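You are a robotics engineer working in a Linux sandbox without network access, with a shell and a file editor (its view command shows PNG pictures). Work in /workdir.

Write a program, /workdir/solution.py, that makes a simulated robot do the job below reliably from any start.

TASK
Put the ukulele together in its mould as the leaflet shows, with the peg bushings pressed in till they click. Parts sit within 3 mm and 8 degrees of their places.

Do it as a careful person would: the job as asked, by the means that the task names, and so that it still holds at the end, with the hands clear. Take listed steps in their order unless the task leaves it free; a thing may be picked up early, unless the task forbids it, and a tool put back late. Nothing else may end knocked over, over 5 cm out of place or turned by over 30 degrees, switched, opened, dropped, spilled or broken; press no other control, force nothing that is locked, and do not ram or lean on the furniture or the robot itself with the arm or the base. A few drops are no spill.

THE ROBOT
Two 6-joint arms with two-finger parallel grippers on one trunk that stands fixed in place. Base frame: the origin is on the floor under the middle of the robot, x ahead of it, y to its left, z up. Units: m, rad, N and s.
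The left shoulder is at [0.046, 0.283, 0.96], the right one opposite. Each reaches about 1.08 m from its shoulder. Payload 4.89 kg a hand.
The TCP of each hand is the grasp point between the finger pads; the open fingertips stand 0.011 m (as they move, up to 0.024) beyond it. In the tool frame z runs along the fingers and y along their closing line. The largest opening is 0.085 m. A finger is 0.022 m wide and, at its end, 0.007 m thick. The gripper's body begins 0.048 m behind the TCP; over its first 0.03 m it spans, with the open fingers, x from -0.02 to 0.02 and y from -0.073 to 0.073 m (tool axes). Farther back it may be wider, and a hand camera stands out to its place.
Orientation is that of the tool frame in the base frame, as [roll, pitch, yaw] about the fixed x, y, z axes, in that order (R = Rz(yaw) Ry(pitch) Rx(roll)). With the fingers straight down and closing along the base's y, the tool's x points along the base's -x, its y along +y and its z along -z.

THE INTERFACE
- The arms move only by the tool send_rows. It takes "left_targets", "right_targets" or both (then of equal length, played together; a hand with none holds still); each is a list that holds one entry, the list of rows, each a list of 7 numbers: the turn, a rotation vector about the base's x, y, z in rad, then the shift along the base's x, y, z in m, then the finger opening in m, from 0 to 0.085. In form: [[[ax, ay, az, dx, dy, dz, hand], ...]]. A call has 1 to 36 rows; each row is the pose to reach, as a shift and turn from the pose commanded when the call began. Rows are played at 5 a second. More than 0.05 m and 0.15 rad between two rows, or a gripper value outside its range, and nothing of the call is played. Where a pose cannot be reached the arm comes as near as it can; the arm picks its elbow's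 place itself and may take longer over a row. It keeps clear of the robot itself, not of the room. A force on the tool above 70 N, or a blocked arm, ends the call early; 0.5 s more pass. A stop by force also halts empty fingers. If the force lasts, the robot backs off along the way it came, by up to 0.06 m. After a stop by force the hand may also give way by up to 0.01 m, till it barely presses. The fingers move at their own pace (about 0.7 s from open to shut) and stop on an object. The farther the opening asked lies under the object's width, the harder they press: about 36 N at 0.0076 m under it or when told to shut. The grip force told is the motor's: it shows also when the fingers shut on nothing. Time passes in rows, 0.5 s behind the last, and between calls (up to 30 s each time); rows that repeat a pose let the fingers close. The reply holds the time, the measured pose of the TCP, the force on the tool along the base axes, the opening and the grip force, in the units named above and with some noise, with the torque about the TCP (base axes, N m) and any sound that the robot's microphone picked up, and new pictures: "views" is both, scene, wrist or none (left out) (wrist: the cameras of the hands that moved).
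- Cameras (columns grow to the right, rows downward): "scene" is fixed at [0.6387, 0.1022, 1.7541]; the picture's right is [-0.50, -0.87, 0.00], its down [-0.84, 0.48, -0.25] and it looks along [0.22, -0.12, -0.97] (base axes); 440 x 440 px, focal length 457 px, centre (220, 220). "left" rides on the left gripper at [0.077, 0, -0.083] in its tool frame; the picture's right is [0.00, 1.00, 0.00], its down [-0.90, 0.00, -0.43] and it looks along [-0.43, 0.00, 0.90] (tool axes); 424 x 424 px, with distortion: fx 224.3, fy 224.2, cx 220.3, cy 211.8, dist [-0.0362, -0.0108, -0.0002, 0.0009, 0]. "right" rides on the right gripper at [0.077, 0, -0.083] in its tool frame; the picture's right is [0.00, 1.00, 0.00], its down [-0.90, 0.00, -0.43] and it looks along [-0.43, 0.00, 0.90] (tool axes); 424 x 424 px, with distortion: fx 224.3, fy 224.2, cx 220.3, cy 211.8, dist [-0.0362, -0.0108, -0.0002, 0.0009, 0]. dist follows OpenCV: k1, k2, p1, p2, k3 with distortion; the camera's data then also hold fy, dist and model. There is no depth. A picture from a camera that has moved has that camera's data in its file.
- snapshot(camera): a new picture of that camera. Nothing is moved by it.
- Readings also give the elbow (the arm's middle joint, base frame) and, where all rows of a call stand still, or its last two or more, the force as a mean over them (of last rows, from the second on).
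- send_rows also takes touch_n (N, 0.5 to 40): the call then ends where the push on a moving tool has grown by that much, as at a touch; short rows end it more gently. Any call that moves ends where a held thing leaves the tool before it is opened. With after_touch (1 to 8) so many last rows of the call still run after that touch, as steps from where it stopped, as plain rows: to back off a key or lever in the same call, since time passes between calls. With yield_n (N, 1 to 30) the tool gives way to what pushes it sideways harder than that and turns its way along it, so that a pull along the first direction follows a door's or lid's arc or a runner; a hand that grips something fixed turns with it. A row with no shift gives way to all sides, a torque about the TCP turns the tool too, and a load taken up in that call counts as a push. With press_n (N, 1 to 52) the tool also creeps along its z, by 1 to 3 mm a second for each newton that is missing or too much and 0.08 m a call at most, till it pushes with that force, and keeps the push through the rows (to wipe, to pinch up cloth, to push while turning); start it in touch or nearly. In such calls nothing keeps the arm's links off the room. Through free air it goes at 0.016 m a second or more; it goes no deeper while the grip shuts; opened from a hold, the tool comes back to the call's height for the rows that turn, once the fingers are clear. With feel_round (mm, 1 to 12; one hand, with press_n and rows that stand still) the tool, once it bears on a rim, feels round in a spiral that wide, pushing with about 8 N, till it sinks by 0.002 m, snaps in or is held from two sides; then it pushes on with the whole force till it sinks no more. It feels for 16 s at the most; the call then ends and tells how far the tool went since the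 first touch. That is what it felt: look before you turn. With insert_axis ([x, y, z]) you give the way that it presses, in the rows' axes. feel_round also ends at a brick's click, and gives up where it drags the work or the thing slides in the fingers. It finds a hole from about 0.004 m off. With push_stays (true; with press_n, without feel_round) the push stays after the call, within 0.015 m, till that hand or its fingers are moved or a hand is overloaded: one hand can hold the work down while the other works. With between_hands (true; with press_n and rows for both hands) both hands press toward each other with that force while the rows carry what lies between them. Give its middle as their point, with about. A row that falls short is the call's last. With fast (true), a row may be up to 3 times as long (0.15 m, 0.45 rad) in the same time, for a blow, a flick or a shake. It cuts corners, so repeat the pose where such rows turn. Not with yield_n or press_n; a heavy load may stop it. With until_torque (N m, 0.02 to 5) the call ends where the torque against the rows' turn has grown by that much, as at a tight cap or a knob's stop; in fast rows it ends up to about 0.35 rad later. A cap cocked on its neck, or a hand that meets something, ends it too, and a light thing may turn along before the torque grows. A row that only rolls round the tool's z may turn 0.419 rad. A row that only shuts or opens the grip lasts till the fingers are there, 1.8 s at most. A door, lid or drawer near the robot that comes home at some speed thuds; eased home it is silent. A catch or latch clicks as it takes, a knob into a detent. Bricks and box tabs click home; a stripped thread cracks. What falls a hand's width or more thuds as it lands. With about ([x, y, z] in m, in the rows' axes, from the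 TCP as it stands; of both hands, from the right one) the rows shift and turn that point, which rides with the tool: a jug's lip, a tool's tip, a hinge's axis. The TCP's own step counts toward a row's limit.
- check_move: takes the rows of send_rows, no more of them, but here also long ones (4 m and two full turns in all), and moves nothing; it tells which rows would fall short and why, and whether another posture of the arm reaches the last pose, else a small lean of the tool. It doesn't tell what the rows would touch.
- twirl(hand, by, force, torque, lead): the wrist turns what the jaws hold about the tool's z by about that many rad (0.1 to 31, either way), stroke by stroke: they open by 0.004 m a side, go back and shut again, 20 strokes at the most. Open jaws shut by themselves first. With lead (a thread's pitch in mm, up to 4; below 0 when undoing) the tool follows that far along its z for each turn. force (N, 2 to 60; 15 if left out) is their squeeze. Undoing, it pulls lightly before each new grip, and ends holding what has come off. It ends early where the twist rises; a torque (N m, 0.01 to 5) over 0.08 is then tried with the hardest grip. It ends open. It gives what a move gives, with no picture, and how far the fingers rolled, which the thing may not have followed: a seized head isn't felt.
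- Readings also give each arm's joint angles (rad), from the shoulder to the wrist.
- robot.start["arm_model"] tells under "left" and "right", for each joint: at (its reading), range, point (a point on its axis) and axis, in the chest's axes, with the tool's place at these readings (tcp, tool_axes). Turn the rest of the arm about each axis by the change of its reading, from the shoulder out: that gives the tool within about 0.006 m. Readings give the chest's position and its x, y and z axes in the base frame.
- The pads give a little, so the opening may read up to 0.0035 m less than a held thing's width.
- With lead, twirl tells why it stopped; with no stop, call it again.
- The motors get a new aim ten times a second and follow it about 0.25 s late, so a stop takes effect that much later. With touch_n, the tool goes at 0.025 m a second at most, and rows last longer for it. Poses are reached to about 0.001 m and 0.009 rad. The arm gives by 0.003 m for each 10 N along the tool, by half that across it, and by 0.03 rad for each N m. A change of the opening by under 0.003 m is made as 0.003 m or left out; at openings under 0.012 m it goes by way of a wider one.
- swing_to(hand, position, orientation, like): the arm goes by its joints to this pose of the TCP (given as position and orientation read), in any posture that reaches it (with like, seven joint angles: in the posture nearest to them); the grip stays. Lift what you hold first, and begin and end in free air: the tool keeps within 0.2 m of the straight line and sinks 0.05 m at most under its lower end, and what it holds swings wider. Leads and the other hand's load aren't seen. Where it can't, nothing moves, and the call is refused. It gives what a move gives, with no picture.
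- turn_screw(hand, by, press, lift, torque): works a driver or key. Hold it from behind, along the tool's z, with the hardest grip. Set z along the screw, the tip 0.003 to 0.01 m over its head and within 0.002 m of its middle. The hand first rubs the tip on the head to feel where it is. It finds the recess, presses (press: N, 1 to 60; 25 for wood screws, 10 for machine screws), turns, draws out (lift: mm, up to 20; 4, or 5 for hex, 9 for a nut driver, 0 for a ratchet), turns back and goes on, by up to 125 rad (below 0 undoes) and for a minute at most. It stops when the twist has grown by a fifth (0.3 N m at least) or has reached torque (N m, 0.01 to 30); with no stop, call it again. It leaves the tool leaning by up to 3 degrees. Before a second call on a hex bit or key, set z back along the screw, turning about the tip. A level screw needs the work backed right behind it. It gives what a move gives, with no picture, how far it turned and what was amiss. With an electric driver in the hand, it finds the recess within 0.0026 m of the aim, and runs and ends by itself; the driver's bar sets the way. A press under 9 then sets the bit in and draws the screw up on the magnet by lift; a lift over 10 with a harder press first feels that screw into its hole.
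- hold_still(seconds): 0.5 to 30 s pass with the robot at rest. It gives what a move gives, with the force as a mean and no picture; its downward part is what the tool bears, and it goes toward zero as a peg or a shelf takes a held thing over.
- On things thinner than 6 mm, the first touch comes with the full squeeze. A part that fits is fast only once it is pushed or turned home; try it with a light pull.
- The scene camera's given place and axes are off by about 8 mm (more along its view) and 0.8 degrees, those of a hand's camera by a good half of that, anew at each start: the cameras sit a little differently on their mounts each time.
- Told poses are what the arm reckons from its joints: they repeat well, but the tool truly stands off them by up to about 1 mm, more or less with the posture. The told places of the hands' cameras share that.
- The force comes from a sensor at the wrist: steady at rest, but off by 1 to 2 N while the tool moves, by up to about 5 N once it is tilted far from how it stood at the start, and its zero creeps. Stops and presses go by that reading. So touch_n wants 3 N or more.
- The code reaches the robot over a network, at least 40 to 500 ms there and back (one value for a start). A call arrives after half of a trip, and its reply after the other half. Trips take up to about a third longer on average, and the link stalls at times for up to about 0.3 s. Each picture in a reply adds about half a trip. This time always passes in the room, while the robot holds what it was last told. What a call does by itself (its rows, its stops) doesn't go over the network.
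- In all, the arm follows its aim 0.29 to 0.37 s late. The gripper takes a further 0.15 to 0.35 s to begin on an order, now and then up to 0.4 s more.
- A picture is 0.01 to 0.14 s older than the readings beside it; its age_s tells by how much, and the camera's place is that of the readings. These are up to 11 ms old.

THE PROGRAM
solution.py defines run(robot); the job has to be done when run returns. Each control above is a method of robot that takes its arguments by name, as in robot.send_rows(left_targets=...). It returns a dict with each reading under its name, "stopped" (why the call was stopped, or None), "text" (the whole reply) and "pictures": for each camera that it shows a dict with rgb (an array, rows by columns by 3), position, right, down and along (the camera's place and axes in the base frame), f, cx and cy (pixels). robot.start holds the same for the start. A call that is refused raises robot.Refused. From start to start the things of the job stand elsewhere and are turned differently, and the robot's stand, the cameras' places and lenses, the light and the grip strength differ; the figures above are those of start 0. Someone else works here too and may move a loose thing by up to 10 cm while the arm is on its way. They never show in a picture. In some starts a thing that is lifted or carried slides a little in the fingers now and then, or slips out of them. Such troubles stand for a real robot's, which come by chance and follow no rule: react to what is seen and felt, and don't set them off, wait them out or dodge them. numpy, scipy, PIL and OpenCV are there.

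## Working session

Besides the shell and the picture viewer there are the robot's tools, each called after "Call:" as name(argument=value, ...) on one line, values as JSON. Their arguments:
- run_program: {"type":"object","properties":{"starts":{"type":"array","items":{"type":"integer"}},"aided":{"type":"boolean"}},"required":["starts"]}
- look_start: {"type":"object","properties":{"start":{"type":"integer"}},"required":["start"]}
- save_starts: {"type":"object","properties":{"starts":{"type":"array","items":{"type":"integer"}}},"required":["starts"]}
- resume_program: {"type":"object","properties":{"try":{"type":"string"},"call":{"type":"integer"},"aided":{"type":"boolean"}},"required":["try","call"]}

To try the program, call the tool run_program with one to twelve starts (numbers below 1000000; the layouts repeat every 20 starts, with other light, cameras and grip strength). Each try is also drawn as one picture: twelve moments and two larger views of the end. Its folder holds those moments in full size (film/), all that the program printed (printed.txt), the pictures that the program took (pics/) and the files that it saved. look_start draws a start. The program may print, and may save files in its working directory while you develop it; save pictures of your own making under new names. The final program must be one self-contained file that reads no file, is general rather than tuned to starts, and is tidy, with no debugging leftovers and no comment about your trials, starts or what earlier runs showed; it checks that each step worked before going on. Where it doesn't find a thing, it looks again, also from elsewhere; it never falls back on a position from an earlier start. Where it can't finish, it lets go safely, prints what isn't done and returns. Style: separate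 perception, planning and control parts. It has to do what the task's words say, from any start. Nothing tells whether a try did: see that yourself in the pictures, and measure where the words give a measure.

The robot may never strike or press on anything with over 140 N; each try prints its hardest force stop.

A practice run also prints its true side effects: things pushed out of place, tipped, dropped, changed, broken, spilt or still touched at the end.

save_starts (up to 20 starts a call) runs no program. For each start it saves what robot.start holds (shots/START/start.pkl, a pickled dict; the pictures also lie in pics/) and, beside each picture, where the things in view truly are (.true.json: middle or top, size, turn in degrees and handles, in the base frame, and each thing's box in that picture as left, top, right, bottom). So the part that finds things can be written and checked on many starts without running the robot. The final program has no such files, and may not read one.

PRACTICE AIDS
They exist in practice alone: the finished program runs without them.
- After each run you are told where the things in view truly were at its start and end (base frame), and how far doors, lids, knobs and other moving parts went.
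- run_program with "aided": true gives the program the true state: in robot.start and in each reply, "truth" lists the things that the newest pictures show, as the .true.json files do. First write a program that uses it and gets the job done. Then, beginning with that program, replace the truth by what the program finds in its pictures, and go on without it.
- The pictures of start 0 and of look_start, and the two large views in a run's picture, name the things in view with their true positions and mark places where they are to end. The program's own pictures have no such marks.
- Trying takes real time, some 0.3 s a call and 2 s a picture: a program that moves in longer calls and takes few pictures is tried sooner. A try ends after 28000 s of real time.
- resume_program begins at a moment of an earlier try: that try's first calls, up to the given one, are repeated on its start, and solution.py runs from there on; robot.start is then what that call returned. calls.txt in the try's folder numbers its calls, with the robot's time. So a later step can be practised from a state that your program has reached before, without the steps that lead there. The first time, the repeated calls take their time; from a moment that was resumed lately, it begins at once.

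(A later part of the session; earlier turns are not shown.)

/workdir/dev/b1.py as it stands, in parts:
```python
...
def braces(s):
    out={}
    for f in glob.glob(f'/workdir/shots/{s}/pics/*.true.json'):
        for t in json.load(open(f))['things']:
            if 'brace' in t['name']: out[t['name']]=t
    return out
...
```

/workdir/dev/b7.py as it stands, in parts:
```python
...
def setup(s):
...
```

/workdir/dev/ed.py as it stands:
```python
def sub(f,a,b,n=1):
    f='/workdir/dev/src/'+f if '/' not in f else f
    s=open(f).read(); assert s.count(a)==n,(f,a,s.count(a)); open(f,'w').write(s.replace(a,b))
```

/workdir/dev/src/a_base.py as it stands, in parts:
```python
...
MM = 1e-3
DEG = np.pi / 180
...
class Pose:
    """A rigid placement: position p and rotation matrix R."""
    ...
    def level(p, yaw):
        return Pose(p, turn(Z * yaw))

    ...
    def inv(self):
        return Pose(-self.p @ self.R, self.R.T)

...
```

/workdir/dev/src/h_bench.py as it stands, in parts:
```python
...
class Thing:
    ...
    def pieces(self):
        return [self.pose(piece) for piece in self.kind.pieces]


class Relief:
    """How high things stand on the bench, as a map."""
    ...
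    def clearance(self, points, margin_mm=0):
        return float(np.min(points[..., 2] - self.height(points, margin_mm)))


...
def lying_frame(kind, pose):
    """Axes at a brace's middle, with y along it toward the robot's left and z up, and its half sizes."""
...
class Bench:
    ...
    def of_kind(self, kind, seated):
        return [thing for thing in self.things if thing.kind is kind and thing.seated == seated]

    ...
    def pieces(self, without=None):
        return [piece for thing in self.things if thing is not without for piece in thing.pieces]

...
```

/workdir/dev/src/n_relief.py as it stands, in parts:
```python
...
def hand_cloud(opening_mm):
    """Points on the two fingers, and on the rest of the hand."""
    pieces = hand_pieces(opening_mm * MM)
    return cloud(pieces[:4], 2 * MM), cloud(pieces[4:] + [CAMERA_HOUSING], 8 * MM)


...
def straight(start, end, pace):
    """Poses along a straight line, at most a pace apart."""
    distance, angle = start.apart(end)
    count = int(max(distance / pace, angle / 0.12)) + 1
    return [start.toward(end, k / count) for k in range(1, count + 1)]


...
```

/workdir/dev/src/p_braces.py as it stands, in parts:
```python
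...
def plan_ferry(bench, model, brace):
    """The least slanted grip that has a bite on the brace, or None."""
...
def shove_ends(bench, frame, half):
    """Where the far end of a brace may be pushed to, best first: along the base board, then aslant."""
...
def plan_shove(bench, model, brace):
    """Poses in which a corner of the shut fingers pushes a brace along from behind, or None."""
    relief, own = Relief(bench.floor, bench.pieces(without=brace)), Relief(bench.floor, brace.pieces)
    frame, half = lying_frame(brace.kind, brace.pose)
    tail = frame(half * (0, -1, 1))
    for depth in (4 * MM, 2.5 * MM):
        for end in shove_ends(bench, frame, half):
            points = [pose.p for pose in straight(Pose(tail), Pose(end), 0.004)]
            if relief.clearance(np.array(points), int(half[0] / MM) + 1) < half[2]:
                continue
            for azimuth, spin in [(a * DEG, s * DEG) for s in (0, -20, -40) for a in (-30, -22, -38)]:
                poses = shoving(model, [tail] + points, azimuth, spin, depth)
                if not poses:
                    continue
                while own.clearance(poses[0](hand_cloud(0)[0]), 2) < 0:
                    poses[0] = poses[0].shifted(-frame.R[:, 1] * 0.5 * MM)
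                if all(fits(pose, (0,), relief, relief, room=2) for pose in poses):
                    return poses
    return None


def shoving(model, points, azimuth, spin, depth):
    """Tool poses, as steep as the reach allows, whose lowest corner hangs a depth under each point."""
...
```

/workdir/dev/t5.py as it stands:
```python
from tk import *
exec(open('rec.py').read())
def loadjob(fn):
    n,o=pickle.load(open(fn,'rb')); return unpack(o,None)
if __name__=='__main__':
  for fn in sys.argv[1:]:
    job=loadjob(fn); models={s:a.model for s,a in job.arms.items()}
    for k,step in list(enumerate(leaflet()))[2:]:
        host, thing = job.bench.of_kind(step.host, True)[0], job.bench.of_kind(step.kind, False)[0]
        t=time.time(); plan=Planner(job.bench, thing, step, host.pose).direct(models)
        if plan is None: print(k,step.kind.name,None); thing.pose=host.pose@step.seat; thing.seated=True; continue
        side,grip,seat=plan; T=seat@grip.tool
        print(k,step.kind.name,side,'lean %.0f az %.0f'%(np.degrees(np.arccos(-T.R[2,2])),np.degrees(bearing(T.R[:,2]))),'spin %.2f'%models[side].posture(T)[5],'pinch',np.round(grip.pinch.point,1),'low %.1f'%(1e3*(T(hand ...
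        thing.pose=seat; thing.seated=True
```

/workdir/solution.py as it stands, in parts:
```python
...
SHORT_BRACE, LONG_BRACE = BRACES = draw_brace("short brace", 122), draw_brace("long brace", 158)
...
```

```bash
cd /workdir/dev; cat src/m_kinematics.py src/n_relief.py src/o_grips.py; cat x3.py rec.py b7.py b8.py build.sh
```

```text
# ======================================================================================
# Planning
# ======================================================================================

def leaning(azimuth, lean, camera_ahead=True):
    """A tool that points down and by 'lean' toward 'azimuth', and closes across that way.

    With the camera ahead, a lean of 25 degrees makes it look straight down.
    """
    down = np.diag([1.0, -1, -1] if camera_ahead else [-1.0, 1, -1])
    return turn(Z * azimuth) @ turn(-Y * lean) @ down


def looking(target, distance, R):
    """The tool pose with orientation R whose camera sees the target clear above the fingers."""
    camera = Pose(R=R) @ CAMERA_MOUNT
    return Pose(target - camera(unit([0, -0.27, 1]) * distance), R)


class Kinematics:
    """One arm in closed form.

    A posture is the azimuth of the arm's plane, the place of the first wrist joint in that
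    plane, and the three wrist angles. Between two postures in reach, all lie in reach.
    """
    SPIN_MARGIN = 0.02
    STRETCH_MARGIN = 0.005

    def __init__(self, start, side):
        model = start["arm_model"][side]
        chest = Pose(start["chest position"], np.transpose(start["chest axes"]))
        base, shoulder, _, elbow, wrist, bend, _ = chest(np.array(model["point"]))
        across = chest.R @ model["axis"][1]
        across *= np.sign(across[1])
        tcp, along = chest(model["tcp"]), chest.R @ model["tool_axes"][2]
        self.base = base
        self.offset = (bend - base) @ across
        self.hand = (tcp - bend) @ along
        self.link = np.linalg.norm(tcp - self.hand * along - bend)
        self.span = sum(np.linalg.norm(np.cross(a - b, across)) for a, b in ((elbow, shoulder), (wrist, elbow)))
        self.spin = model["range"][6][1]

    def posture(self, pose):
        along = pose.R[:, 2]
        centre = pose.p - self.hand * along - self.base
        azimuth = bearing(centre) - np.arcsin(self.offset / max(np.hypot(*centre[:2]), 0.2))
        ahead, across = heading(azimuth), heading(azimuth + np.pi / 2)
        link = unit(np.cross(along, across))
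        wrist = centre - self.link * link
        return np.array([azimuth, wrist @ ahead, wrist[2], np.arctan2(link[2], link @ ahead),
                         np.arcsin(along @ across), np.arctan2(link @ pose.R[:, 1], -link @ pose.R[:, 0])])

    def pose(self, posture):
        azimuth, out, up, pitch, bend, spin = posture
        ahead, across = heading(azimuth), heading(azimuth + np.pi / 2)
        link = np.cos(pitch) * ahead + np.sin(pitch) * Z
        along = np.cos(bend) * np.cross(across, link) + np.sin(bend) * across
        R = np.c_[-link, np.cross(link, along), along] @ turn(Z * spin)
        centre = out * ahead + up * Z + self.offset * across + self.link * link
        return Pose(self.base + centre + self.hand * along, R)

    def reaches(self, *poses):
        for pose in poses:
            _, out, up, pitch, bend, spin = self.posture(pose)
            if (not 0.25 < np.hypot(out, up) < self.span - self.STRETCH_MARGIN or abs(bend) > 1.2
                    or abs(spin) > self.spin - self.SPIN_MARGIN or not -1.0 < pitch < 1.7):
                return False
        return True

    def in_reach(self, pose):
        """The pose, drawn toward the shoulder if it is too far."""
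        posture = self.posture(pose)
        posture[1:3] *= min(1.0, (self.span - self.STRETCH_MARGIN) / np.hypot(*posture[1:3]))
        return self.pose(posture)

    def route(self, start, end):
        """Poses from start to end, a row apart, that begin and end gently."""
        a, b = self.posture(start), self.posture(end)
        probe = [self.pose(a + (b - a) * k / 8) for k in range(9)]
        steps = [p.inv @ q for p, q in zip(probe, probe[1:])]
        rows = 8 * max(max(np.linalg.norm(s.p) / 0.046, np.linalg.norm(turn_vector(s.R)) / 0.14) for s in steps)
        pace = np.ones(int(rows) + 2)
        pace[[0, -1]] = 0.5
        return [self.pose(a + (b - a) * part) for part in np.cumsum(pace) / pace.sum()]


def vantage(model, target, distance, swing=-22 * DEG):
    """A tool pose in reach that looks at the target as steeply as may be, or None.

    The tool is swung out of the arm's plane, since the wrist's spin ends in that plane.
    """
    for lean in np.arange(10, 62, 3) * DEG:
        pose = looking(target, distance, leaning(bearing(target - model.base) + swing, lean))
        if model.reaches(pose):
            return pose
    return None


def cloud(pieces, pitch):
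    """Points all over convex pieces, about a pitch apart."""
    found = []
    for piece in pieces:
        faces = piece[ConvexHull(piece, qhull_options="QJ").simplices]
        count = int(np.ptp(piece, axis=0).max() / pitch) + 2
        shares = np.array([(i, j, count - i - j) for i in range(count + 1) for j in range(count + 1 - i)]) / count
        points = np.r_[piece, (shares @ faces).reshape(-1, 3)]
        found.append(points[np.unique(np.floor(points / pitch), axis=0, return_index=True)[1]])
        found.append(piece)
    return np.concatenate(found)


@lru_cache(maxsize=None)
def hand_cloud(opening_mm):
    """Points on the two fingers, and on the rest of the hand."""
    pieces = hand_pieces(opening_mm * MM)
    return cloud(pieces[:4], 2 * MM), cloud(pieces[4:] + [CAMERA_HOUSING], 8 * MM)


@lru_cache(maxsize=None)
def part_cloud(kind):
    return cloud(kind.pieces, max(kind.radius / 15, 2 * MM))


def straight(start, end, pace):
    """Poses along a straight line, at most a pace apart."""
    distance, angle = start.apart(end)
    count = int(max(distance / pace, angle / 0.12)) + 1
    return [start.toward(end, k / count) for k in range(1, count + 1)]


def safe_route(model, relief, start, end, points):
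    """A route that rises just enough for the points, given in the tool frame, to clear everything."""
    def raised(pose, level):
        return model.in_reach(pose.shifted(Z * max(0.0, level - pose(points)[:, 2].min())))

    for level in relief.heights.min() + np.arange(0.0, 0.26, 0.025):
        first, last = raised(start, level), raised(end, level)
        across = model.route(first, last)
        checked = [first] + across
        checked += [a.toward(b, 0.5) for a, b in zip(checked, across)]
        if all(relief.clearance(pose(points), 10) > 0.018 for pose in checked):
            break
    rise = model.route(start, first) if np.linalg.norm(first.p - start.p) > MM else []
    sink = model.route(last, end) if np.linalg.norm(last.p - end.p) > MM else []
    return rise + rise[-1:] + across + across[-1:] * bool(sink) + sink


def clear_of(relief, pose, points, margin):
    """The pose, raised if need be so that the points are the margin above everything."""
    return pose.shifted(Z * max(0.0, margin - relief.clearance(pose(points), 4)))


RELEASE_GAP = 6 * MM
STEP_BACK = 0.022


@dataclass
class Grip:
    """A way to hold a part: the pinch and the tool's pose in the part's frame."""
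    pinch: Pinch
    tool: Pose

    def __post_init__(self):
        self.point, self.width = np.array(self.pinch.point) * MM, self.pinch.width * MM
        self.opening = min(self.width + self.pinch.gap * MM, WIDEST)

    @property
    def awkwardness(self):
        """Low if, with the part upright, the tool stands steeply and the camera looks straight down."""
        sight = unit(self.tool(CAMERA_MOUNT.p) - self.point)
        return ((np.arccos(sight[2]) / (20 * DEG)) ** 2 + (np.arccos(-self.tool.R[2, 2]) / (30 * DEG)) ** 2
                + self.pinch.cost)


@dataclass
class Plan:
    """Which hand seats a part and how; if the other hand fetches it, with what grip and where they meet."""
    side: str
    grip: Grip
    seat: Pose
    fetch: Grip | None = None
    meeting: Pose | None = None


def other_side(side):
    return "left" if side == "right" else "right"


def closing_lines(pinch):
    if pinch.closing is None:
        return [heading(angle) for angle in np.arange(0, 360, 15) * DEG]
    return [pinch.closing, -pinch.closing]


def pinching(point, R, width, depth):
    """The tool pose that has the point well inside the pads, whose lowest corner is depth under it."""
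    inset = min(depth / (abs(R[2, 0]) + abs(R[2, 2])), FINGER_WIDTH / 2)
    return Pose(point - R @ [-np.sign(R[2, 0]) * (FINGER_WIDTH / 2 - inset), 0, fingertip(width) - inset], R)


def grips_from_above(kind, pose, shallow=1.0):
    """All grips by which the part may be taken as it lies."""
    for pinch in kind.pinches:
        point = pose(np.array(pinch.point) * MM)
        for closing in closing_lines(pinch):
            across = pose.R @ closing
            if abs(across[2]) < 0.2:
                down = unit(across * across[2] - Z)
                for lean in np.arange(-46, 47, 4) * DEG:
                    along = turn(across * lean) @ down
                    R = np.c_[np.cross(across, along), across, along]
                    tool = pinching(point, R, pinch.width * MM, pinch.depth * shallow * MM)
                    yield Grip(pinch, pose.inv @ tool)


def pinched(grip, tool):
    """The tool's pose in the part's frame once the closing pads have centred and squared the part."""
    R = tool.R
    if grip.pinch.closing is not None:
        R = turn_between(R[:, 1], grip.tool.R[:, 1]) @ R
    lever = tool.inv(grip.point) * (1, 0, 1)
    return Pose(grip.point - R @ lever, R)


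def stepped_back(tool, rise, back=STEP_BACK):
    """The pose from which the camera sees what was between the fingers."""
    return tool.shifted(way_out(tool) * rise - back * ahead(tool))


def backed(tool, distance):
    return tool.shifted(-tool.R[:, 2] * distance)


def fits(tool, openings, relief, own, early=0.0, room=4):
    """Whether the fingers clear the relief, and the rest of the hand the part's own relief too."""
    for opening in openings:
        fingers, rest = map(tool, hand_cloud(round(opening / MM)))
        if (relief.clearance(fingers, 1) < 0.4 * MM - early
                or min(relief.clearance(rest, room), own.clearance(rest, room)) < room * MM):
            return False
    return True


def strain(model, tool, rise):
    """How far the wrist is from its usual spin; infinite if this pose or the view of it is out of reach."""
    if not model.reaches(tool, tool.shifted(way_out(tool) * rise), stepped_back(tool, rise + 0.01)):
        return np.inf
    return 0.4 * abs(model.posture(tool)[5] + 2.6)


def seats_of(step, host):
    """The poses that the part may take in its host."""
    turns = step.kind.turns or 24
    return [host @ step.seat @ Pose(R=turn(Z * 2 * np.pi * k / turns)) for k in range(turns)]


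class Planner:
    """Chooses how a part is held, so that the hand fits both where it lies and where it goes."""

    def __init__(self, bench, models, thing, step, host):
        self.bench, self.models, self.thing, self.step = bench, models, thing, step
        self.seats = seats_of(step, host)
        self.relief = Relief(bench.floor, bench.pieces(without=thing))
        self.own = Relief(bench.floor, thing.pieces)
        self.own_seated = Relief(bench.floor, Thing(thing.kind, self.seats[0]).pieces)

    def plan(self):
        """The best plan, or None."""
        kind, pose = self.thing.kind, self.thing.pose
        for shallow in (1.0, 0.7):
            if plan := self.one_handed(list(grips_from_above(kind, pose, shallow))):
                return plan
        if kind in BRACES:
            return self.two_handed(list(grips_from_above(kind, pose)))
        return None

    def taking(self, side, grip):
        tool = self.thing.pose @ grip.tool
        cost = strain(self.models[side], tool, 0.045)
        return cost if cost < np.inf and fits(tool, (grip.width, grip.opening), self.relief, self.own) else np.inf

    def seating(self, side, grip):
        """The cost and the seat for the easiest way to put the part in with this grip."""
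        if grip.tool.R[2, 2] > -0.5 or not grip.pinch.steady:
            return np.inf, None
        costs = [strain(self.models[side], seat @ grip.tool, self.step.entry * MM + 0.02) for seat in self.seats]
        for k in np.argsort(costs):
            if costs[k] < np.inf and fits(self.seats[k] @ grip.tool, (grip.width, grip.width + RELEASE_GAP),
                                          self.relief, self.own_seated, self.step.early * MM):
                return costs[k] + grip.awkwardness, self.seats[k]
        return np.inf, None

    def one_handed(self, grips):
        best, lowest = None, np.inf
        for grip in sorted(grips, key=lambda grip: grip.awkwardness):
            for side in self.models:
                if grip.awkwardness < lowest and (cost := self.taking(side, grip)) < lowest:
                    effort, seat = self.seating(side, grip)
                    if cost + effort < lowest:
                        best, lowest = Plan(side, grip, seat), cost + effort
        return best

    def two_handed(self, grips):
        """A plan in which one hand fetches the part and hands it to the other."""
        for side in ("right", "left"):
            firsts = [(cost, grip) for grip in grips if (cost := self.taking(other_side(side), grip)) < np.inf]
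            seconds = [(*self.seating(side, grip), grip) for grip in grips_from_above(self.thing.kind, Pose()) if firsts]
            pairs = [(a + b, fetch, grip, seat) for a, fetch in firsts for b, seat, grip in seconds
                     if b < np.inf and abs(fetch.point[1] - grip.point[1]) > 0.035]
            for _, fetch, grip, seat in sorted(pairs, key=lambda pair: pair[0]):
                if hands_apart(fetch, grip) and (meeting := self.meeting(side, fetch, grip)):
                    return Plan(side, grip, seat, fetch, meeting)
        return None

    def meeting(self, side, fetch, grip):
        """A pose for the part over the bench's front at which both hands reach it from above."""
        left, right = (grip, fetch) if side == "left" else (fetch, grip)
        across = Y * np.sign(left.point[1] - right.point[1])
        up = -unit((fetch.tool.R[:, 2] + grip.tool.R[:, 2]) * (1, 0, 1))
        for yaw in np.array([0, 15, -15, 30, -30]) * DEG:
            pose = Pose(self.bench.mould(np.array([0, -0.245, 0.13])),
                        turn(Z * yaw) @ np.array([np.cross(across, up), across, up]))
            if max(strain(self.models[side], pose @ grip.tool, 0.06),
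                   strain(self.models[other_side(side)], pose @ fetch.tool, 0.06)) < np.inf:
                return pose
        return None


def hands_apart(fetch, grip):
    """Whether two hands that hold one part stay clear of each other as they come and go."""
    giver, taker = (np.concatenate(hand_cloud(round(way.opening / MM) + 6)) for way in (fetch, grip))
    tree, taker = cKDTree(fetch.tool(giver[::7])), grip.tool(taker)
    if tree.query(taker[::7], distance_upper_bound=0.02)[0].min() < 0.016:
        return False
    return cKDTree(fetch.tool(giver)).query(taker, distance_upper_bound=0.02)[0].min() > 0.016
STATE = None; FIRST = 0; LAST = 2
def run(robot):
    try:
        robot, job = begin(robot, STATE)
        for k, step in list(enumerate(leaflet()))[FIRST:LAST]:
            checkpoint(robot, job, k); say('STEP', k, step.kind.name, 'call', robot.n, 't', robot.t)
            try:
                job.do(step)
            except Trouble as e:
                say('TROUBLE', e); print('TROUBLE', k, e)
                arm = job.arms[job.working]
                if job.hold is None and not isinstance(e, Lost) or 'place' not in str(e): break
            finally:
                flush('fit%02d' % k)
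    except Exception:
        traceback.print_exc()
    robot.save()


# ---- dev: recorder, state, overlays
import pickle, time, traceback, os, sys
from PIL import Image, ImageDraw
np.set_printoptions(suppress=True, linewidth=200, precision=2)
class Recorder:
    def __init__(self, robot, base=0):
        self.robot, self.start, self.Refused, self.log, self.base, self.t = robot, robot.start, robot.Refused, [], base, 0
    def __getattr__(self, name):
        def call(**kw):
            reply = getattr(self.robot, name)(**kw)
            self.log.append((name, kw, reply)); self.t = reply.get('t', self.t)
            extra = [l for l in reply['text'].split('\n') if not l.startswith(('t:', 'left', 'right', 'chest')) and l.strip()]
            extra = [l for l in extra if 'as much as was asked' not in l and 'picture' not in l.lower()]
            if extra and name != 'snapshot': say('   !', ' '.join(extra)[:300])
            return reply
        return call
    @property
    def n(self): return self.base + len(self.log)
    def save(self):
        pickle.dump((self.start, self.log), open('log.pkl', 'wb'))
OUT = []
def say(*a):
    line = ' '.join(str(x) for x in a); OUT.append(line); open('trace.txt', 'a').write(line + '\n')
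KINDS = {k.name: k for k in Bench.SEARCH_ORDER + [MOULD]}
def pack(o):
    if isinstance(o, Kind): return ('#kind', o.name)
    if isinstance(o, Recorder): return ('#robot',)
    if type(o).__name__ in ('Pose', 'Arm', 'Kinematics', 'Bench', 'Thing', 'Job'):
        return ('#obj', type(o).__name__, {k: pack(v) for k, v in o.__dict__.items() if k not in ('reply', 'hold')})
    if isinstance(o, dict): return {k: pack(v) for k, v in o.items()}
    if isinstance(o, list): return [pack(v) for v in o]
    return o
def unpack(o, robot):
    if isinstance(o, tuple) and o and isinstance(o[0], str) and o[0].startswith('#'):
        if o[0] == '#kind': return KINDS[o[1]]
        if o[0] == '#robot': return robot
        x = object.__new__(globals()[o[1]]); x.hold = None; x.free_moves = 0
        x.__dict__.update({k: unpack(v, robot) for k, v in o[2].items()})
        if o[1] == 'Job': x.models = {s: a.model for s, a in x.arms.items()}
        return x
    if isinstance(o, dict): return {k: unpack(v, robot) for k, v in o.items()}
    if isinstance(o, list): return [unpack(v, robot) for v in o]
    return o
FITS = []
def overlay_image(pic, shape, pose, size=330):
    placed = pic.camera.inv @ pose; e = shape(placed.inv.p); al = pic.pixels(placed(e.point))
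    al = al[np.all((al > 0) & (al < 424), 1)]
    e = e.only(pic.shows(pic.pixels(placed(e.point)))); at = np.zeros((0, 2)); ok = []
    if len(e.point):
        at, n = pic.normals(e, placed); off, w = pic.find_edges(at, n, e.tint, 1.5); ok = (abs(off) < .8) & (w > .2)
    if not len(al): al = np.array([[0, 0], [423, 423.]])
    c, r = (al.min(0) + al.max(0)) / 2, max(np.ptp(al, axis=0).max() / 2 + 8, 26); s = size / (2 * r)
    M = np.array([[s, 0, size / 2 - s * c[0]], [0, s, size / 2 - s * c[1]]])
    o = cv2.warpAffine(pic.rgb, M, (size, size), flags=cv2.INTER_CUBIC)
    im = Image.fromarray((255 * (np.clip(o, 0, 255) / 255) ** .7).astype(np.uint8)); d = ImageDraw.Draw(im)
    for p, k in zip(at @ M[:, :2].T + M[:, 2], ok): d.ellipse([p[0] - 1, p[1] - 1, p[0] + 1, p[1] + 1], fill=(0, 255, 255) if k else (255, 0, 255))
    return im
_refit = refit
def refit(shape, pose, pivot, pictures, prior, spans=(4, 2.5, 1.5, 1.5), start=None):
    out, fit = _refit(shape, pose, pivot, pictures, prior, spans, start)
    who = sys._getframe(1).f_code.co_name
    if who.startswith(('measure', 'relocate')):
        say('  ', who, fit.values * 1e3, 'sd', fit.spread * 1e3, 'm%.2f n%d' % (fit.match, fit.seen))
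        for pic in pictures:
            im = overlay_image(pic, shape, out); ImageDraw.Draw(im).text((2, 2), '%s %.2f' % (who, fit.match), fill='yellow'); FITS.append(im)
    return out, fit
def flush(name):
    if FITS:
        M = Image.new('RGB', (330 * min(len(FITS), 5), 330 * ((len(FITS) + 4) // 5)))
        for k, im in enumerate(FITS): M.paste(im, (330 * (k % 5), 330 * (k // 5)))
        M.save(name + '.png'); FITS.clear()
_feel, _settle, _fingers = Arm.feel, Arm.settle, Arm.fingers
def feel(self, step, force=3.0, pace=0.004):
    p = self.pose; r = _feel(self, step, force, pace)
    say('   feel', force, 'asked %.1f' % (step[2] * 1e3), 'went', (self.pose.p - p.p) * 1e3, r, 'F', self.force, 'w', self.opening); return r
def settle(self, target, keys, play, along=None):
    n = self.robot.n; _settle(self, target, keys, play, along)
    say('   settle', self.robot.n - n, ((self.pose(keys) - target(keys)) * 1e3).ravel())
def fingers(self, opening):
    _fingers(self, opening); say('   fingers', round(opening * 1e3, 1), self.opening * 1e3, 'F', self.force)
Arm.feel, Arm.settle, Arm.fingers = feel, settle, fingers
def begin(robot, state=None):
    robot = Recorder(robot)
    if state:
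        n, o = pickle.load(open(state, 'rb')); robot.base = n
        return robot, unpack(o, robot)
    job = Job(robot); job.survey()
    say('missing', [k.name for k in Bench.SEARCH_ORDER if job.bench.missing(k)])
    return robot, job
def checkpoint(robot, job, k):
    pickle.dump((robot.n, pack(job)), open('state%02d.pkl' % k, 'wb'))
_round = Arm.feel_round
def feel_round(self, *a, **k):
    p = self.pose; t = self.robot.t; _round(self, *a, **k); say('   round', a, 'went', (self.pose.p - p.p) * 1e3, 'F', self.force, 'dt %.1f' % (self.robot.t - t))
Arm.feel_round = feel_round
_push = Arm.push
def push(self, *a, **k):
    p = self.pose; r = _push(self, *a, **k); say('   push', a, 'went', (self.pose.p - p.p) * 1e3, 'F', self.force, r); return r
Arm.push = push
_lower = Job.lower
def lower(self, step, seat, width):
    r = _lower(self, step, seat, width); say('   lower', r, seat.inv(self.hold.pose.p) * 1e3); return r
Job.lower = lower

def gd(g, pose):
    T = pose @ g.tool; return '%s %s w%d lean%.0f az%.0f' % ('A' if T.R[2, 0] > 0 else 'B', np.round(g.pinch.point[:2]), g.pinch.width, np.degrees(np.arccos(-T.R[2, 2])), np.degrees(bearing(T.R[:, 2])))
def pd(t): return '%s %s yaw%.1f up%s' % (t.kind.name, (t.middle * 1e3).round(1), np.degrees(bearing(t.pose.R[:, 1])) - 90, t.pose.R[2].round(2))
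_fit = Job.fit
def fit(self, step, thing, host, plan):
    say('  plan', plan.side, pd(thing), '|', gd(plan.fetch or plan.grip, thing.pose), '|', gd(plan.grip, plan.seat), 'call', self.robot.n); _fit(self, step, thing, host, plan)
Job.fit = fit
_look_for = Job.look_for
def look_for(self, kind, around):
    _look_for(self, kind, around); say('   look_for', around * 1e3, [pd(t) for t in self.bench.of_kind(kind, False)])
Job.look_for = look_for
from b1 import *
base=loadjob('/workdir/runs/016_start22/state02.pkl')
def setup(s):
    st=pickle.load(open(f'/workdir/shots/{s}/start.pkl','rb')); models={k:Kinematics(st,k) for k in ('left','right')}
    b=Bench(base.bench.mould); b.things=[t for t in base.bench.things if t.kind not in BRACES]
    for n,t in braces(s).items():
        K=KINDS[n]; R=turn(Z*t['yaw']*DEG)
        if t['tilt']==90: R=R@turn(Y*np.pi/2)
        elif t['tilt']: R=R@turn(X*t['tilt']*DEG*(-1 if t['centre'][1]>.114 else 1))
        b.things.append(Thing(K,Pose(np.array(t['centre'])-R@K.middle,R)))
    return b,models
def gd(g,pose):
    T=pose@g.tool; return '%s y%d w%d lean%.0f az%.0f'%('A' if T.R[2,0]>0 else 'B',g.pinch.point[1],g.pinch.width,np.degrees(np.arccos(-T.R[2,2])),np.degrees(bearing(T.R[:,2])))
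if __name__=='__main__':
  for s in range(20):
    b,models=setup(s); row=f'{s}'
    for step in leaflet()[:2]:
        th=b.of_kind(step.kind,False)[0]; t0=time.time(); p=Planner(b,models,th,step,b.mould).plan(); t1=time.time(); S=plan_stroke(b,models['left'],th)
        row+=f' | {p and p.side} {t1-t0:.1f}s '+('None' if S is None else 'lean%.0f az%.0f'%(np.degrees(np.arccos(-S[0].R[2,2])),np.degrees(bearing(S[0].R[:,2]))))
        th.pose=b.mould@step.seat; th.seated=True
    print(row)
  b,models=setup(2)
  for step in leaflet()[:2]:
    th=b.of_kind(step.kind,False)[0]
    for flat in (0,1):
      for yaw in (18,26):
        R=turn(Z*yaw*DEG)@turn(Y*np.pi/2*flat); th.pose=standing(th.kind,b.floor,R).shifted(np.array([.963,.359,0])-R[:,1]*(th.kind.radius-.028))
        t0=time.time(); p=Planner(b,models,th,step,b.mould).plan()
        print(th.kind.name,flat,yaw,p and (p.side,gd(p.fetch or p.grip,th.pose),gd(p.grip,p.seat)),'%.1fs'%(time.time()-t0))
    th.pose=b.mould@step.seat; th.seated=True
from b7 import *
def td(T): return 'lean%.0f az%.0f'%(np.degrees(np.arccos(-T.R[2,2])),np.degrees(bearing(T.R[:,2])))
for s in range(20):
    b,models=setup(s); row=f'{s}'; m=models['left']
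    for step in leaflet()[:2]:
        th=b.of_kind(step.kind,False)[0]; row+=' || '
        for k in range(6):
            t0=time.time(); F=plan_ferry(b,m,th); fr,half=lying_frame(th.kind,th.pose)
            if F:
                L=fr.inv@F.tool; roll=np.arcsin(abs(L.R[2,1])); bite=(half-L([-.011,-np.sign(L.R[0,1])*F.opening/2,fingertip(F.opening)]))@turn(-Y*roll)[:,2]
                row+='F roll%.0f y%.0f w%.1f bite%.1f %s'%(np.degrees(roll),L.p[1]*1e3,F.opening*1e3,bite*1e3,td(F.tool)); break
            S=plan_shove(b,m,th)
            if not S: row+='NONE'; break
            tail=fr(half*(0,-1,0)); head=fr(half*(0,1,0)); cs=np.array([(-.011,y,fingertip(0)) for y in (-.007,.007)]); c=cs[np.argmax(cs@S[-1].R[1])]; end=S[-1](c); dep=tail[2]+half[2]-end[2]; end=end+S[-1].R[:,2]*dep/S[-1].R[2,2]; end[2]=tail[2]
            for p in np.linspace(tail,end,40):
                head=p+unit(head-p)*2*half[1]
                if head[1]<.29 and head[0]<.995+half[0]: head[0]=.995+half[0]
            yaw=bearing(head-end)-np.pi/2; th.pose=Pose.level((head+end)/2,yaw)@fr.inv@th.pose
            row+='S(%s d%.1f ->%.0f,%.0f y%.0f %.0fs) '%(td(S[0]),dep*1e3,end[0]*1e3,end[1]*1e3,np.degrees(yaw),time.time()-t0)
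        th.pose=b.mould@step.seat; th.seated=True
    print(row)
#!/bin/bash
# build.sh [experiment.py] : concatenates src into solution.py; an experiment file replaces run()
cd /workdir/dev; if [ -n "$1" ]; then cat src/*.py rec.py "$@"; else cat src/*.py; fi > ../solution.py; python -m py_compile ../solution.py && rm -rf ../__pycache__; wc -l ../solution.py
```

View /workdir/start0/pics/000_scene.png

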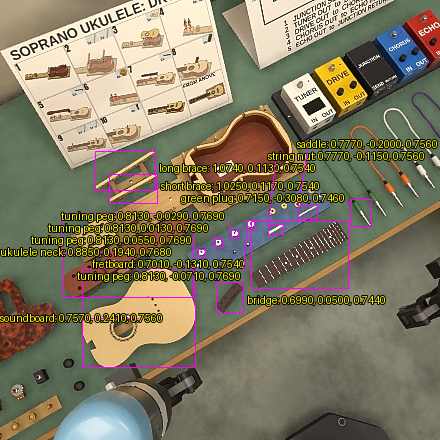

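```bash
cd /workdir/dev; cat b1.py | head -30; time python b8.py; python - <<'E'
from b1 import *
for s in range(20):
    print(s, {n:(np.round(np.array(t['centre'])*1e3).tolist(), t['yaw'], t['tilt']) for n,t in braces(s).items()})
E
```

```text
from t5 import *
import json
def braces(s):
    out={}
    for f in glob.glob(f'/workdir/shots/{s}/pics/*.true.json'):
        for t in json.load(open(f))['things']:
            if 'brace' in t['name']: out[t['name']]=t
    return out
if __name__=='__main__':
  for s in range(20):
    st=pickle.load(open(f'/workdir/shots/{s}/start.pkl','rb')); M=Kinematics(st,'left'); row=f'{s:2d}'
    for n,t in sorted(braces(s).items(),reverse=True):
        P=Pose.level(t['centre'],t['yaw']*DEG); row+=f"  | {n[:5]} {t['centre']} yaw{t['yaw']:4.0f} tilt{t['tilt']:3d} "
        for y in (0,30):
            best=None
            for roll in range(0,50,1):
                for lean in range(0,47,2):
                    R=P.R@turn(-Y*roll*DEG)@leaning(-np.pi/2,lean*DEG)
                    T=pinching(P(np.array([0,y,2])*MM),R,.007,.006)
                    if M.reaches(T) : best=(roll,lean); break
                if best: break
            row+=f' {best}'
    print(row)
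0 || F roll13 y56 w12.6 bite7.5 lean34 az-69 || F roll24 y74 w13.8 bite5.3 lean39 az-52
1 || S(lean28 az-30 d4.0 ->1057,204 y13 0s) F roll5 y59 w12.5 bite7.2 lean40 az-71 || F roll27 y50 w14.0 bite4.6 lean31 az-32
2 || S(lean22 az-30 d4.0 ->1016,183 y1 0s) F roll8 y52 w12.5 bite5.3 lean25 az-71 || F roll22 y74 w13.1 bite4.5 lean38 az-51
3 || S(lean25 az-30 d4.0 ->1014,180 y3 0s) S(lean21 az-30 d4.0 ->1041,262 y24 0s) F roll0 y48 w12.5 bite9.7 lean16 az-66 || F roll20 y70 w13.4 bite6.1 lean31 az-48
4 || S(lean26 az-30 d4.0 ->1013,154 y-2 0s) S(lean20 az-30 d4.0 ->1040,254 y16 0s) F roll0 y56 w12.5 bite9.7 lean32 az-74 || F roll25 y70 w13.9 bite5.1 lean34 az-46
5 || S(lean25 az-30 d4.0 ->1014,164 y-3 0s) F roll12 y56 w12.5 bite7.5 lean34 az-75 || F roll24 y66 w13.8 bite5.3 lean29 az-36
6 || S(lean20 az-30 d4.0 ->1025,202 y2 0s) F roll9 y48 w12.5 bite8.2 lean18 az-59 || F roll24 y66 w13.8 bite5.3 lean29 az-34
7 || S(lean24 az-22 d4.0 ->1009,161 y4 0s) S(lean17 az-22 d4.0 ->1030,261 y24 0s) F roll0 y45 w12.5 bite9.7 lean8 az-66 || F roll33 y55 w13.5 bite1.8 lean35 az-29
8 || S(lean21 az-30 d4.0 ->1029,216 y-17 0s) F roll19 y17 w12.9 bite5.3 lean19 az-17 || F roll19 y77 w13.3 bite6.3 lean44 az-60
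9 || F roll22 y-3 w13.6 bite5.7 lean23 az-21 || F roll27 y70 w14.0 bite4.6 lean36 az-43
10 || S(lean25 az-30 d4.0 ->1002,179 y2 0s) S(lean20 az-30 d4.0 ->1033,262 y24 0s) F roll0 y45 w12.5 bite9.7 lean8 az-66 || F roll23 y70 w13.4 bite4.9 lean33 az-47
11 || S(lean26 az-30 d4.0 ->1042,184 y5 0s) F roll11 y52 w12.5 bite5.3 lean26 az-62 || F roll30 y70 w13.2 bite2.1 lean38 az-43
12 || S(lean26 az-30 d4.0 ->1041,181 y5 0s) F roll10 y56 w12.5 bite5.6 lean33 az-69 || F roll13 y77 w12.5 bite7.1 lean42 az-59
13 || S(lean24 az-30 d4.0 ->1041,183 y5 0s) F roll10 y56 w12.5 bite5.5 lean33 az-70 || F roll26 y66 w14.0 bite4.9 lean30 az-39
14 || S(lean27 az-30 d2.5 ->1008,84 y1 3s) S(lean23 az-30 d2.5 ->1013,144 y4 2s) NONE || F roll29 y63 w14.2 bite4.2 lean30 az-20
15 || S(lean26 az-30 d4.0 ->1011,155 y4 0s) S(lean18 az-30 d4.0 ->1032,255 y24 0s) F roll0 y45 w12.5 bite9.7 lean8 az-66 || F roll24 y70 w13.8 bite5.3 lean33 az-46
16 || F roll18 y0 w13.2 bite6.5 lean24 az-40 || F roll32 y66 w14.4 bite3.6 lean35 az-37
17 || NONE || F roll30 y46 w14.3 bite4.0 lean38 az-47
18 || F roll22 y-3 w13.6 bite5.7 lean23 az-24 || F roll24 y70 w13.8 bite5.3 lean33 az-44
19 || S(lean28 az-30 d4.0 ->1060,213 y18 0s) F roll0 y59 w12.5 bite9.2 lean40 az-72 || F roll35 y63 w14.6 bite2.9 lean35 az-16
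0 {'short brace': ([1025.0, 117.0, 754.0], 1.0, 0), 'long brace': ([1074.0, 113.0, 754.0], 5.0, 0)}
1 {'short brace': ([1021.0, 163.0, 753.0], -9.0, 7), 'long brace': ([1060.0, 87.0, 754.0], 0.0, 0)}
2 {'short brace': ([1008.0, 144.0, 746.0], -3.0, 0), 'long brace': ([1072.0, 89.0, 754.0], 8.0, 0)}
3 {'short brace': ([1012.0, 141.0, 746.0], 1.0, 0), 'long brace': ([1062.0, 135.0, 754.0], 4.0, 0)}
4 {'short brace': ([1009.0, 115.0, 746.0], -3.0, 0), 'long brace': ([1065.0, 115.0, 754.0], 0.0, 0)}
5 {'short brace': ([1012.0, 125.0, 746.0], -3.0, 0), 'long brace': ([1062.0, 136.0, 754.0], -1.0, 0)}
6 {'short brace': ([1007.0, 163.0, 746.0], -7.0, 0), 'long brace': ([1068.0, 146.0, 754.0], 1.0, 0)}
7 {'short brace': ([1011.0, 162.0, 746.0], 5.0, 0), 'long brace': ([1074.0, 122.0, 751.0], -9.0, 4)}
8 {'short brace': ([1019.0, 175.0, 746.0], -16.0, 0), 'long brace': ([1071.0, 112.0, 754.0], 9.0, 0)}
9 {'short brace': ([1029.0, 115.0, 754.0], 0.0, 0), 'long brace': ([1074.0, 120.0, 754.0], 1.0, 0)}
10 {'short brace': ([1006.0, 140.0, 746.0], 5.0, 0), 'long brace': ([1059.0, 92.0, 754.0], 2.0, 0)}
11 {'short brace': ([1023.0, 144.0, 753.0], -6.0, 7), 'long brace': ([1080.0, 134.0, 746.0], -1.0, 0)}
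12 {'short brace': ([1022.0, 141.0, 753.0], -6.0, 7), 'long brace': ([1080.0, 168.0, 746.0], 16.0, 0)}
13 {'short brace': ([1018.0, 142.0, 753.0], -8.0, 7), 'long brace': ([1059.0, 129.0, 754.0], -6.0, 0)}
14 {'short brace': ([1009.0, 115.0, 743.0], 2.0, 90), 'long brace': ([1072.0, 140.0, 754.0], -4.0, 0)}
15 {'short brace': ([1006.0, 116.0, 746.0], 0.0, 0), 'long brace': ([1063.0, 99.0, 754.0], 2.0, 0)}
16 {'short brace': ([1026.0, 117.0, 754.0], 3.0, 0), 'long brace': ([1064.0, 103.0, 754.0], -9.0, 0)}
17 {'short brace': ([1001.0, 86.0, 746.0], 0.0, 0), 'long brace': ([1061.0, 94.0, 754.0], -5.0, 0)}
18 {'short brace': ([1027.0, 117.0, 754.0], -3.0, 0), 'long brace': ([1069.0, 109.0, 754.0], 4.0, 0)}
19 {'short brace': ([1022.0, 173.0, 752.0], -7.0, 6), 'long brace': ([1073.0, 103.0, 752.0], -9.0, 5)}
real	0m25.143s
user	0m24.333s
sys	0m0.474s
```

```bash
cd /workdir/dev; python - <<'E'
from ed import sub
sub('src/p_braces.py','for s in (0, -20, -40) for a in (-30, -22, -38)]','for s in (0, -20, -40, -60) for a in (-30, -45, -60)]')
E
./build.sh x3.py; time python b8.py | cut -c1-210 | sed 's/|| F roll[0-9]* y[0-9]* w[0-9.]* bite[0-9.]* lean[0-9]* az-[0-9]*$//'; head -20 t5.py
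```

```text
2100 ../solution.py
0 || F roll13 y56 w12.6 bite7.5 lean34 az-69 
1 || S(lean28 az-30 d4.0 ->1057,204 y13 1s) F roll5 y59 w12.5 bite7.2 lean40 az-71 
2 || S(lean22 az-30 d4.0 ->1016,183 y1 0s) F roll8 y52 w12.5 bite5.3 lean25 az-71 
3 || S(lean25 az-30 d4.0 ->1014,180 y3 0s) S(lean21 az-30 d4.0 ->1041,262 y24 0s) F roll0 y48 w12.5 bite9.7 lean16 az-66 
4 || S(lean26 az-30 d4.0 ->1013,154 y-2 0s) S(lean20 az-30 d4.0 ->1040,254 y16 0s) F roll0 y56 w12.5 bite9.7 lean32 az-74 
5 || S(lean25 az-30 d4.0 ->1014,164 y-3 0s) F roll12 y56 w12.5 bite7.5 lean34 az-75 
6 || S(lean20 az-30 d4.0 ->1025,202 y2 0s) F roll9 y48 w12.5 bite8.2 lean18 az-59 
7 || S(lean26 az-45 d4.0 ->1009,161 y4 0s) S(lean21 az-45 d4.0 ->1030,261 y24 0s) F roll0 y45 w12.5 bite9.7 lean8 az-66 
8 || S(lean21 az-30 d4.0 ->1029,216 y-17 0s) F roll19 y17 w12.9 bite5.3 lean19 az-17 
9 || F roll22 y-3 w13.6 bite5.7 lean23 az-21 
10 || S(lean25 az-30 d4.0 ->1002,179 y2 0s) S(lean20 az-30 d4.0 ->1033,262 y24 0s) F roll0 y45 w12.5 bite9.7 lean8 az-66 
11 || S(lean26 az-30 d4.0 ->1042,184 y5 0s) F roll11 y52 w12.5 bite5.3 lean26 az-62 
12 || S(lean26 az-30 d4.0 ->1041,181 y5 0s) F roll10 y56 w12.5 bite5.6 lean33 az-69 
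13 || S(lean24 az-30 d4.0 ->1041,183 y5 0s) F roll10 y56 w12.5 bite5.5 lean33 az-70 
14 || S(lean35 az-60 d4.0 ->1008,84 y1 2s) S(lean30 az-60 d4.0 ->1013,144 y4 1s) NONE 
15 || S(lean26 az-30 d4.0 ->1011,155 y4 0s) S(lean18 az-30 d4.0 ->1032,255 y24 0s) F roll0 y45 w12.5 bite9.7 lean8 az-66 
16 || F roll18 y0 w13.2 bite6.5 lean24 az-40 
17 || S(lean37 az-60 d2.5 ->1006,125 y4 3s) S(lean19 az-30 d4.0 ->1029,225 y21 0s) F roll0 y48 w12.5 bite9.7 lean16 az-69 
18 || F roll22 y-3 w13.6 bite5.7 lean23 az-24 
19 || S(lean28 az-30 d4.0 ->1060,213 y18 0s) F roll0 y59 w12.5 bite9.2 lean40 az-72 
from tk import *
exec(open('rec.py').read())
def loadjob(fn):
    n,o=pickle.load(open(fn,'rb')); return unpack(o,None)
if __name__=='__main__':
  for fn in sys.argv[1:]:
    job=loadjob(fn); models={s:a.model for s,a in job.arms.items()}
    for k,step in list(enumerate(leaflet()))[2:]:
        host, thing = job.bench.of_kind(step.host, True)[0], job.bench.of_kind(step.kind, False)[0]
        t=time.time(); plan=Planner(job.bench, thing, step, host.pose).direct(models)
        if plan is None: print(k,step.kind.name,None); thing.pose=host.pose@step.seat; thing.seated=True; continue
        side,grip,seat=plan; T=seat@grip.tool
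        print(k,step.kind.name,side,'lean %.0f az %.0f'%(np.degrees(np.arccos(-T.R[2,2])),np.degrees(bearing(T.R[:,2]))),'spin %.2f'%models[side].posture(T)[5],'pinch',np.round(grip.pinch.point,1),'low %.1f'%(1e3*(T(hand_cloud(round(grip.pinch.width))[0])[:,2].min()-seat.p[2])),'%.1fs'%(time.time()-t))
        thing.pose=seat; thing.seated=True
real	0m26.105s
user	0m23.038s
sys	0m0.418s
```

```bash
cd /workdir/dev; cat > b9.py <<'E'
from b7 import *
b,models=setup(14); m=models['left']
th=b.of_kind(SHORT_BRACE,False)[0]
fr,half=lying_frame(th.kind,th.pose)
relief=Relief(b.floor,b.pieces(without=th))
for tx,ty,yaw in [(1.013,.144,4),(1.008,.144,0),(1.008,.12,0)]:
    F=Pose.level((tx,ty,b.floor),yaw*DEG)@Pose(half*(0,1,1)); th.pose=F@fr.inv@th.pose; fr=F
    tail=fr(half*(0,-1,1))
    print('--',tx,ty, 'ferry',plan_ferry(b,m,th) is not None)
    n=0
    for end in shove_ends(b,fr,half):
        points=[p.p for p in straight(Pose(tail),Pose(end),.004)]
        c=relief.clearance(np.array(points),int(half[0]/MM)+1)
        if c>=half[2]: n+=1; print((end*1e3).round(),end=' ')
    print(n)
    for az in (-30,-45,-60):
      for spin in (0,-20,-40,-60):
        P=shoving(m,[tail],az*DEG,spin*DEG,2.5*MM)
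        if P:
            f,r=map(P[0],hand_cloud(0)); print(az,spin,'%.1f %.1f'%(relief.clearance(f,1)*1e3,relief.clearance(r,2)*1e3),end=' | ')
      print()
E
python b9.py
```

```text
-- 1.013 0.144 ferry False
[1008.  174.  747.] [1006.  174.  747.] [1004.  174.  747.] 3
-30 0 4.5 22.6 | -30 -40 4.3 22.0 | -30 -60 -0.9 21.8 | 
-45 0 4.5 7.6 | -45 -20 4.5 15.7 | -45 -40 4.3 -11.7 | -45 -60 1.0 21.5 | 
-60 0 1.0 -5.0 | -60 -20 4.5 8.5 | -60 -40 3.6 22.5 | -60 -60 2.2 9.5 | 
-- 1.008 0.144 ferry False
[1037.  244.  747.] [1035.  244.  747.] [1033.  244.  747.] [1031.  244.  747.] [1029.  244.  747.] [1027.  244.  747.] [1025.  244.  747.] [1023.  244.  747.] [1025.  204.  747.] [1023.  204.  747.] [1021.  204.  747.] [1019.  204.  747.] [1017.  204.  747.] [1015.  204.  747.] [1013.  204.  747.] [1011.  204.  747.] [1009.  204.  747.] [1007.  204.  747.] [1005.  204.  747.] [1003.  204.  747.] [1015.  174.  747.] [1017.  174.  747.] [1013.  174.  747.] [1011.  174.  747.] [1009.  174.  747.] [1007.  174.  747.] [1005.  174.  747.] [1003.  174.  747.] 28
-30 0 4.5 7.4 | -30 -40 4.5 23.0 | -30 -60 -1.1 12.6 | 
-45 0 -2.4 -7.6 | -45 -20 4.5 11.1 | -45 -40 4.5 -13.6 | -45 -60 0.8 20.5 | 
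-60 0 -7.5 -10.8 | -60 -20 3.7 -6.5 | -60 -40 4.5 12.4 | -60 -60 3.6 1.5 | 
-- 1.008 0.12 ferry False
[1013.  180.  747.] [1011.  180.  747.] [1009.  180.  747.] [1007.  180.  747.] [1005.  180.  747.] [1003.  180.  747.] [1011.  150.  747.] [1009.  150.  747.] [1007.  150.  747.] [1005.  150.  747.] [1003.  150.  747.] 11
-30 0 4.5 23.2 | -30 -40 4.5 19.7 | -30 -60 4.5 -4.7 | 
-45 0 -2.4 22.4 | -45 -20 4.5 20.9 | -45 -40 4.5 -11.2 | -45 -60 4.5 16.0 | 
-60 0 -7.5 13.6 | -60 -20 2.7 18.7 | -60 -40 4.5 15.5 | -60 -60 4.5 16.1 | 
```

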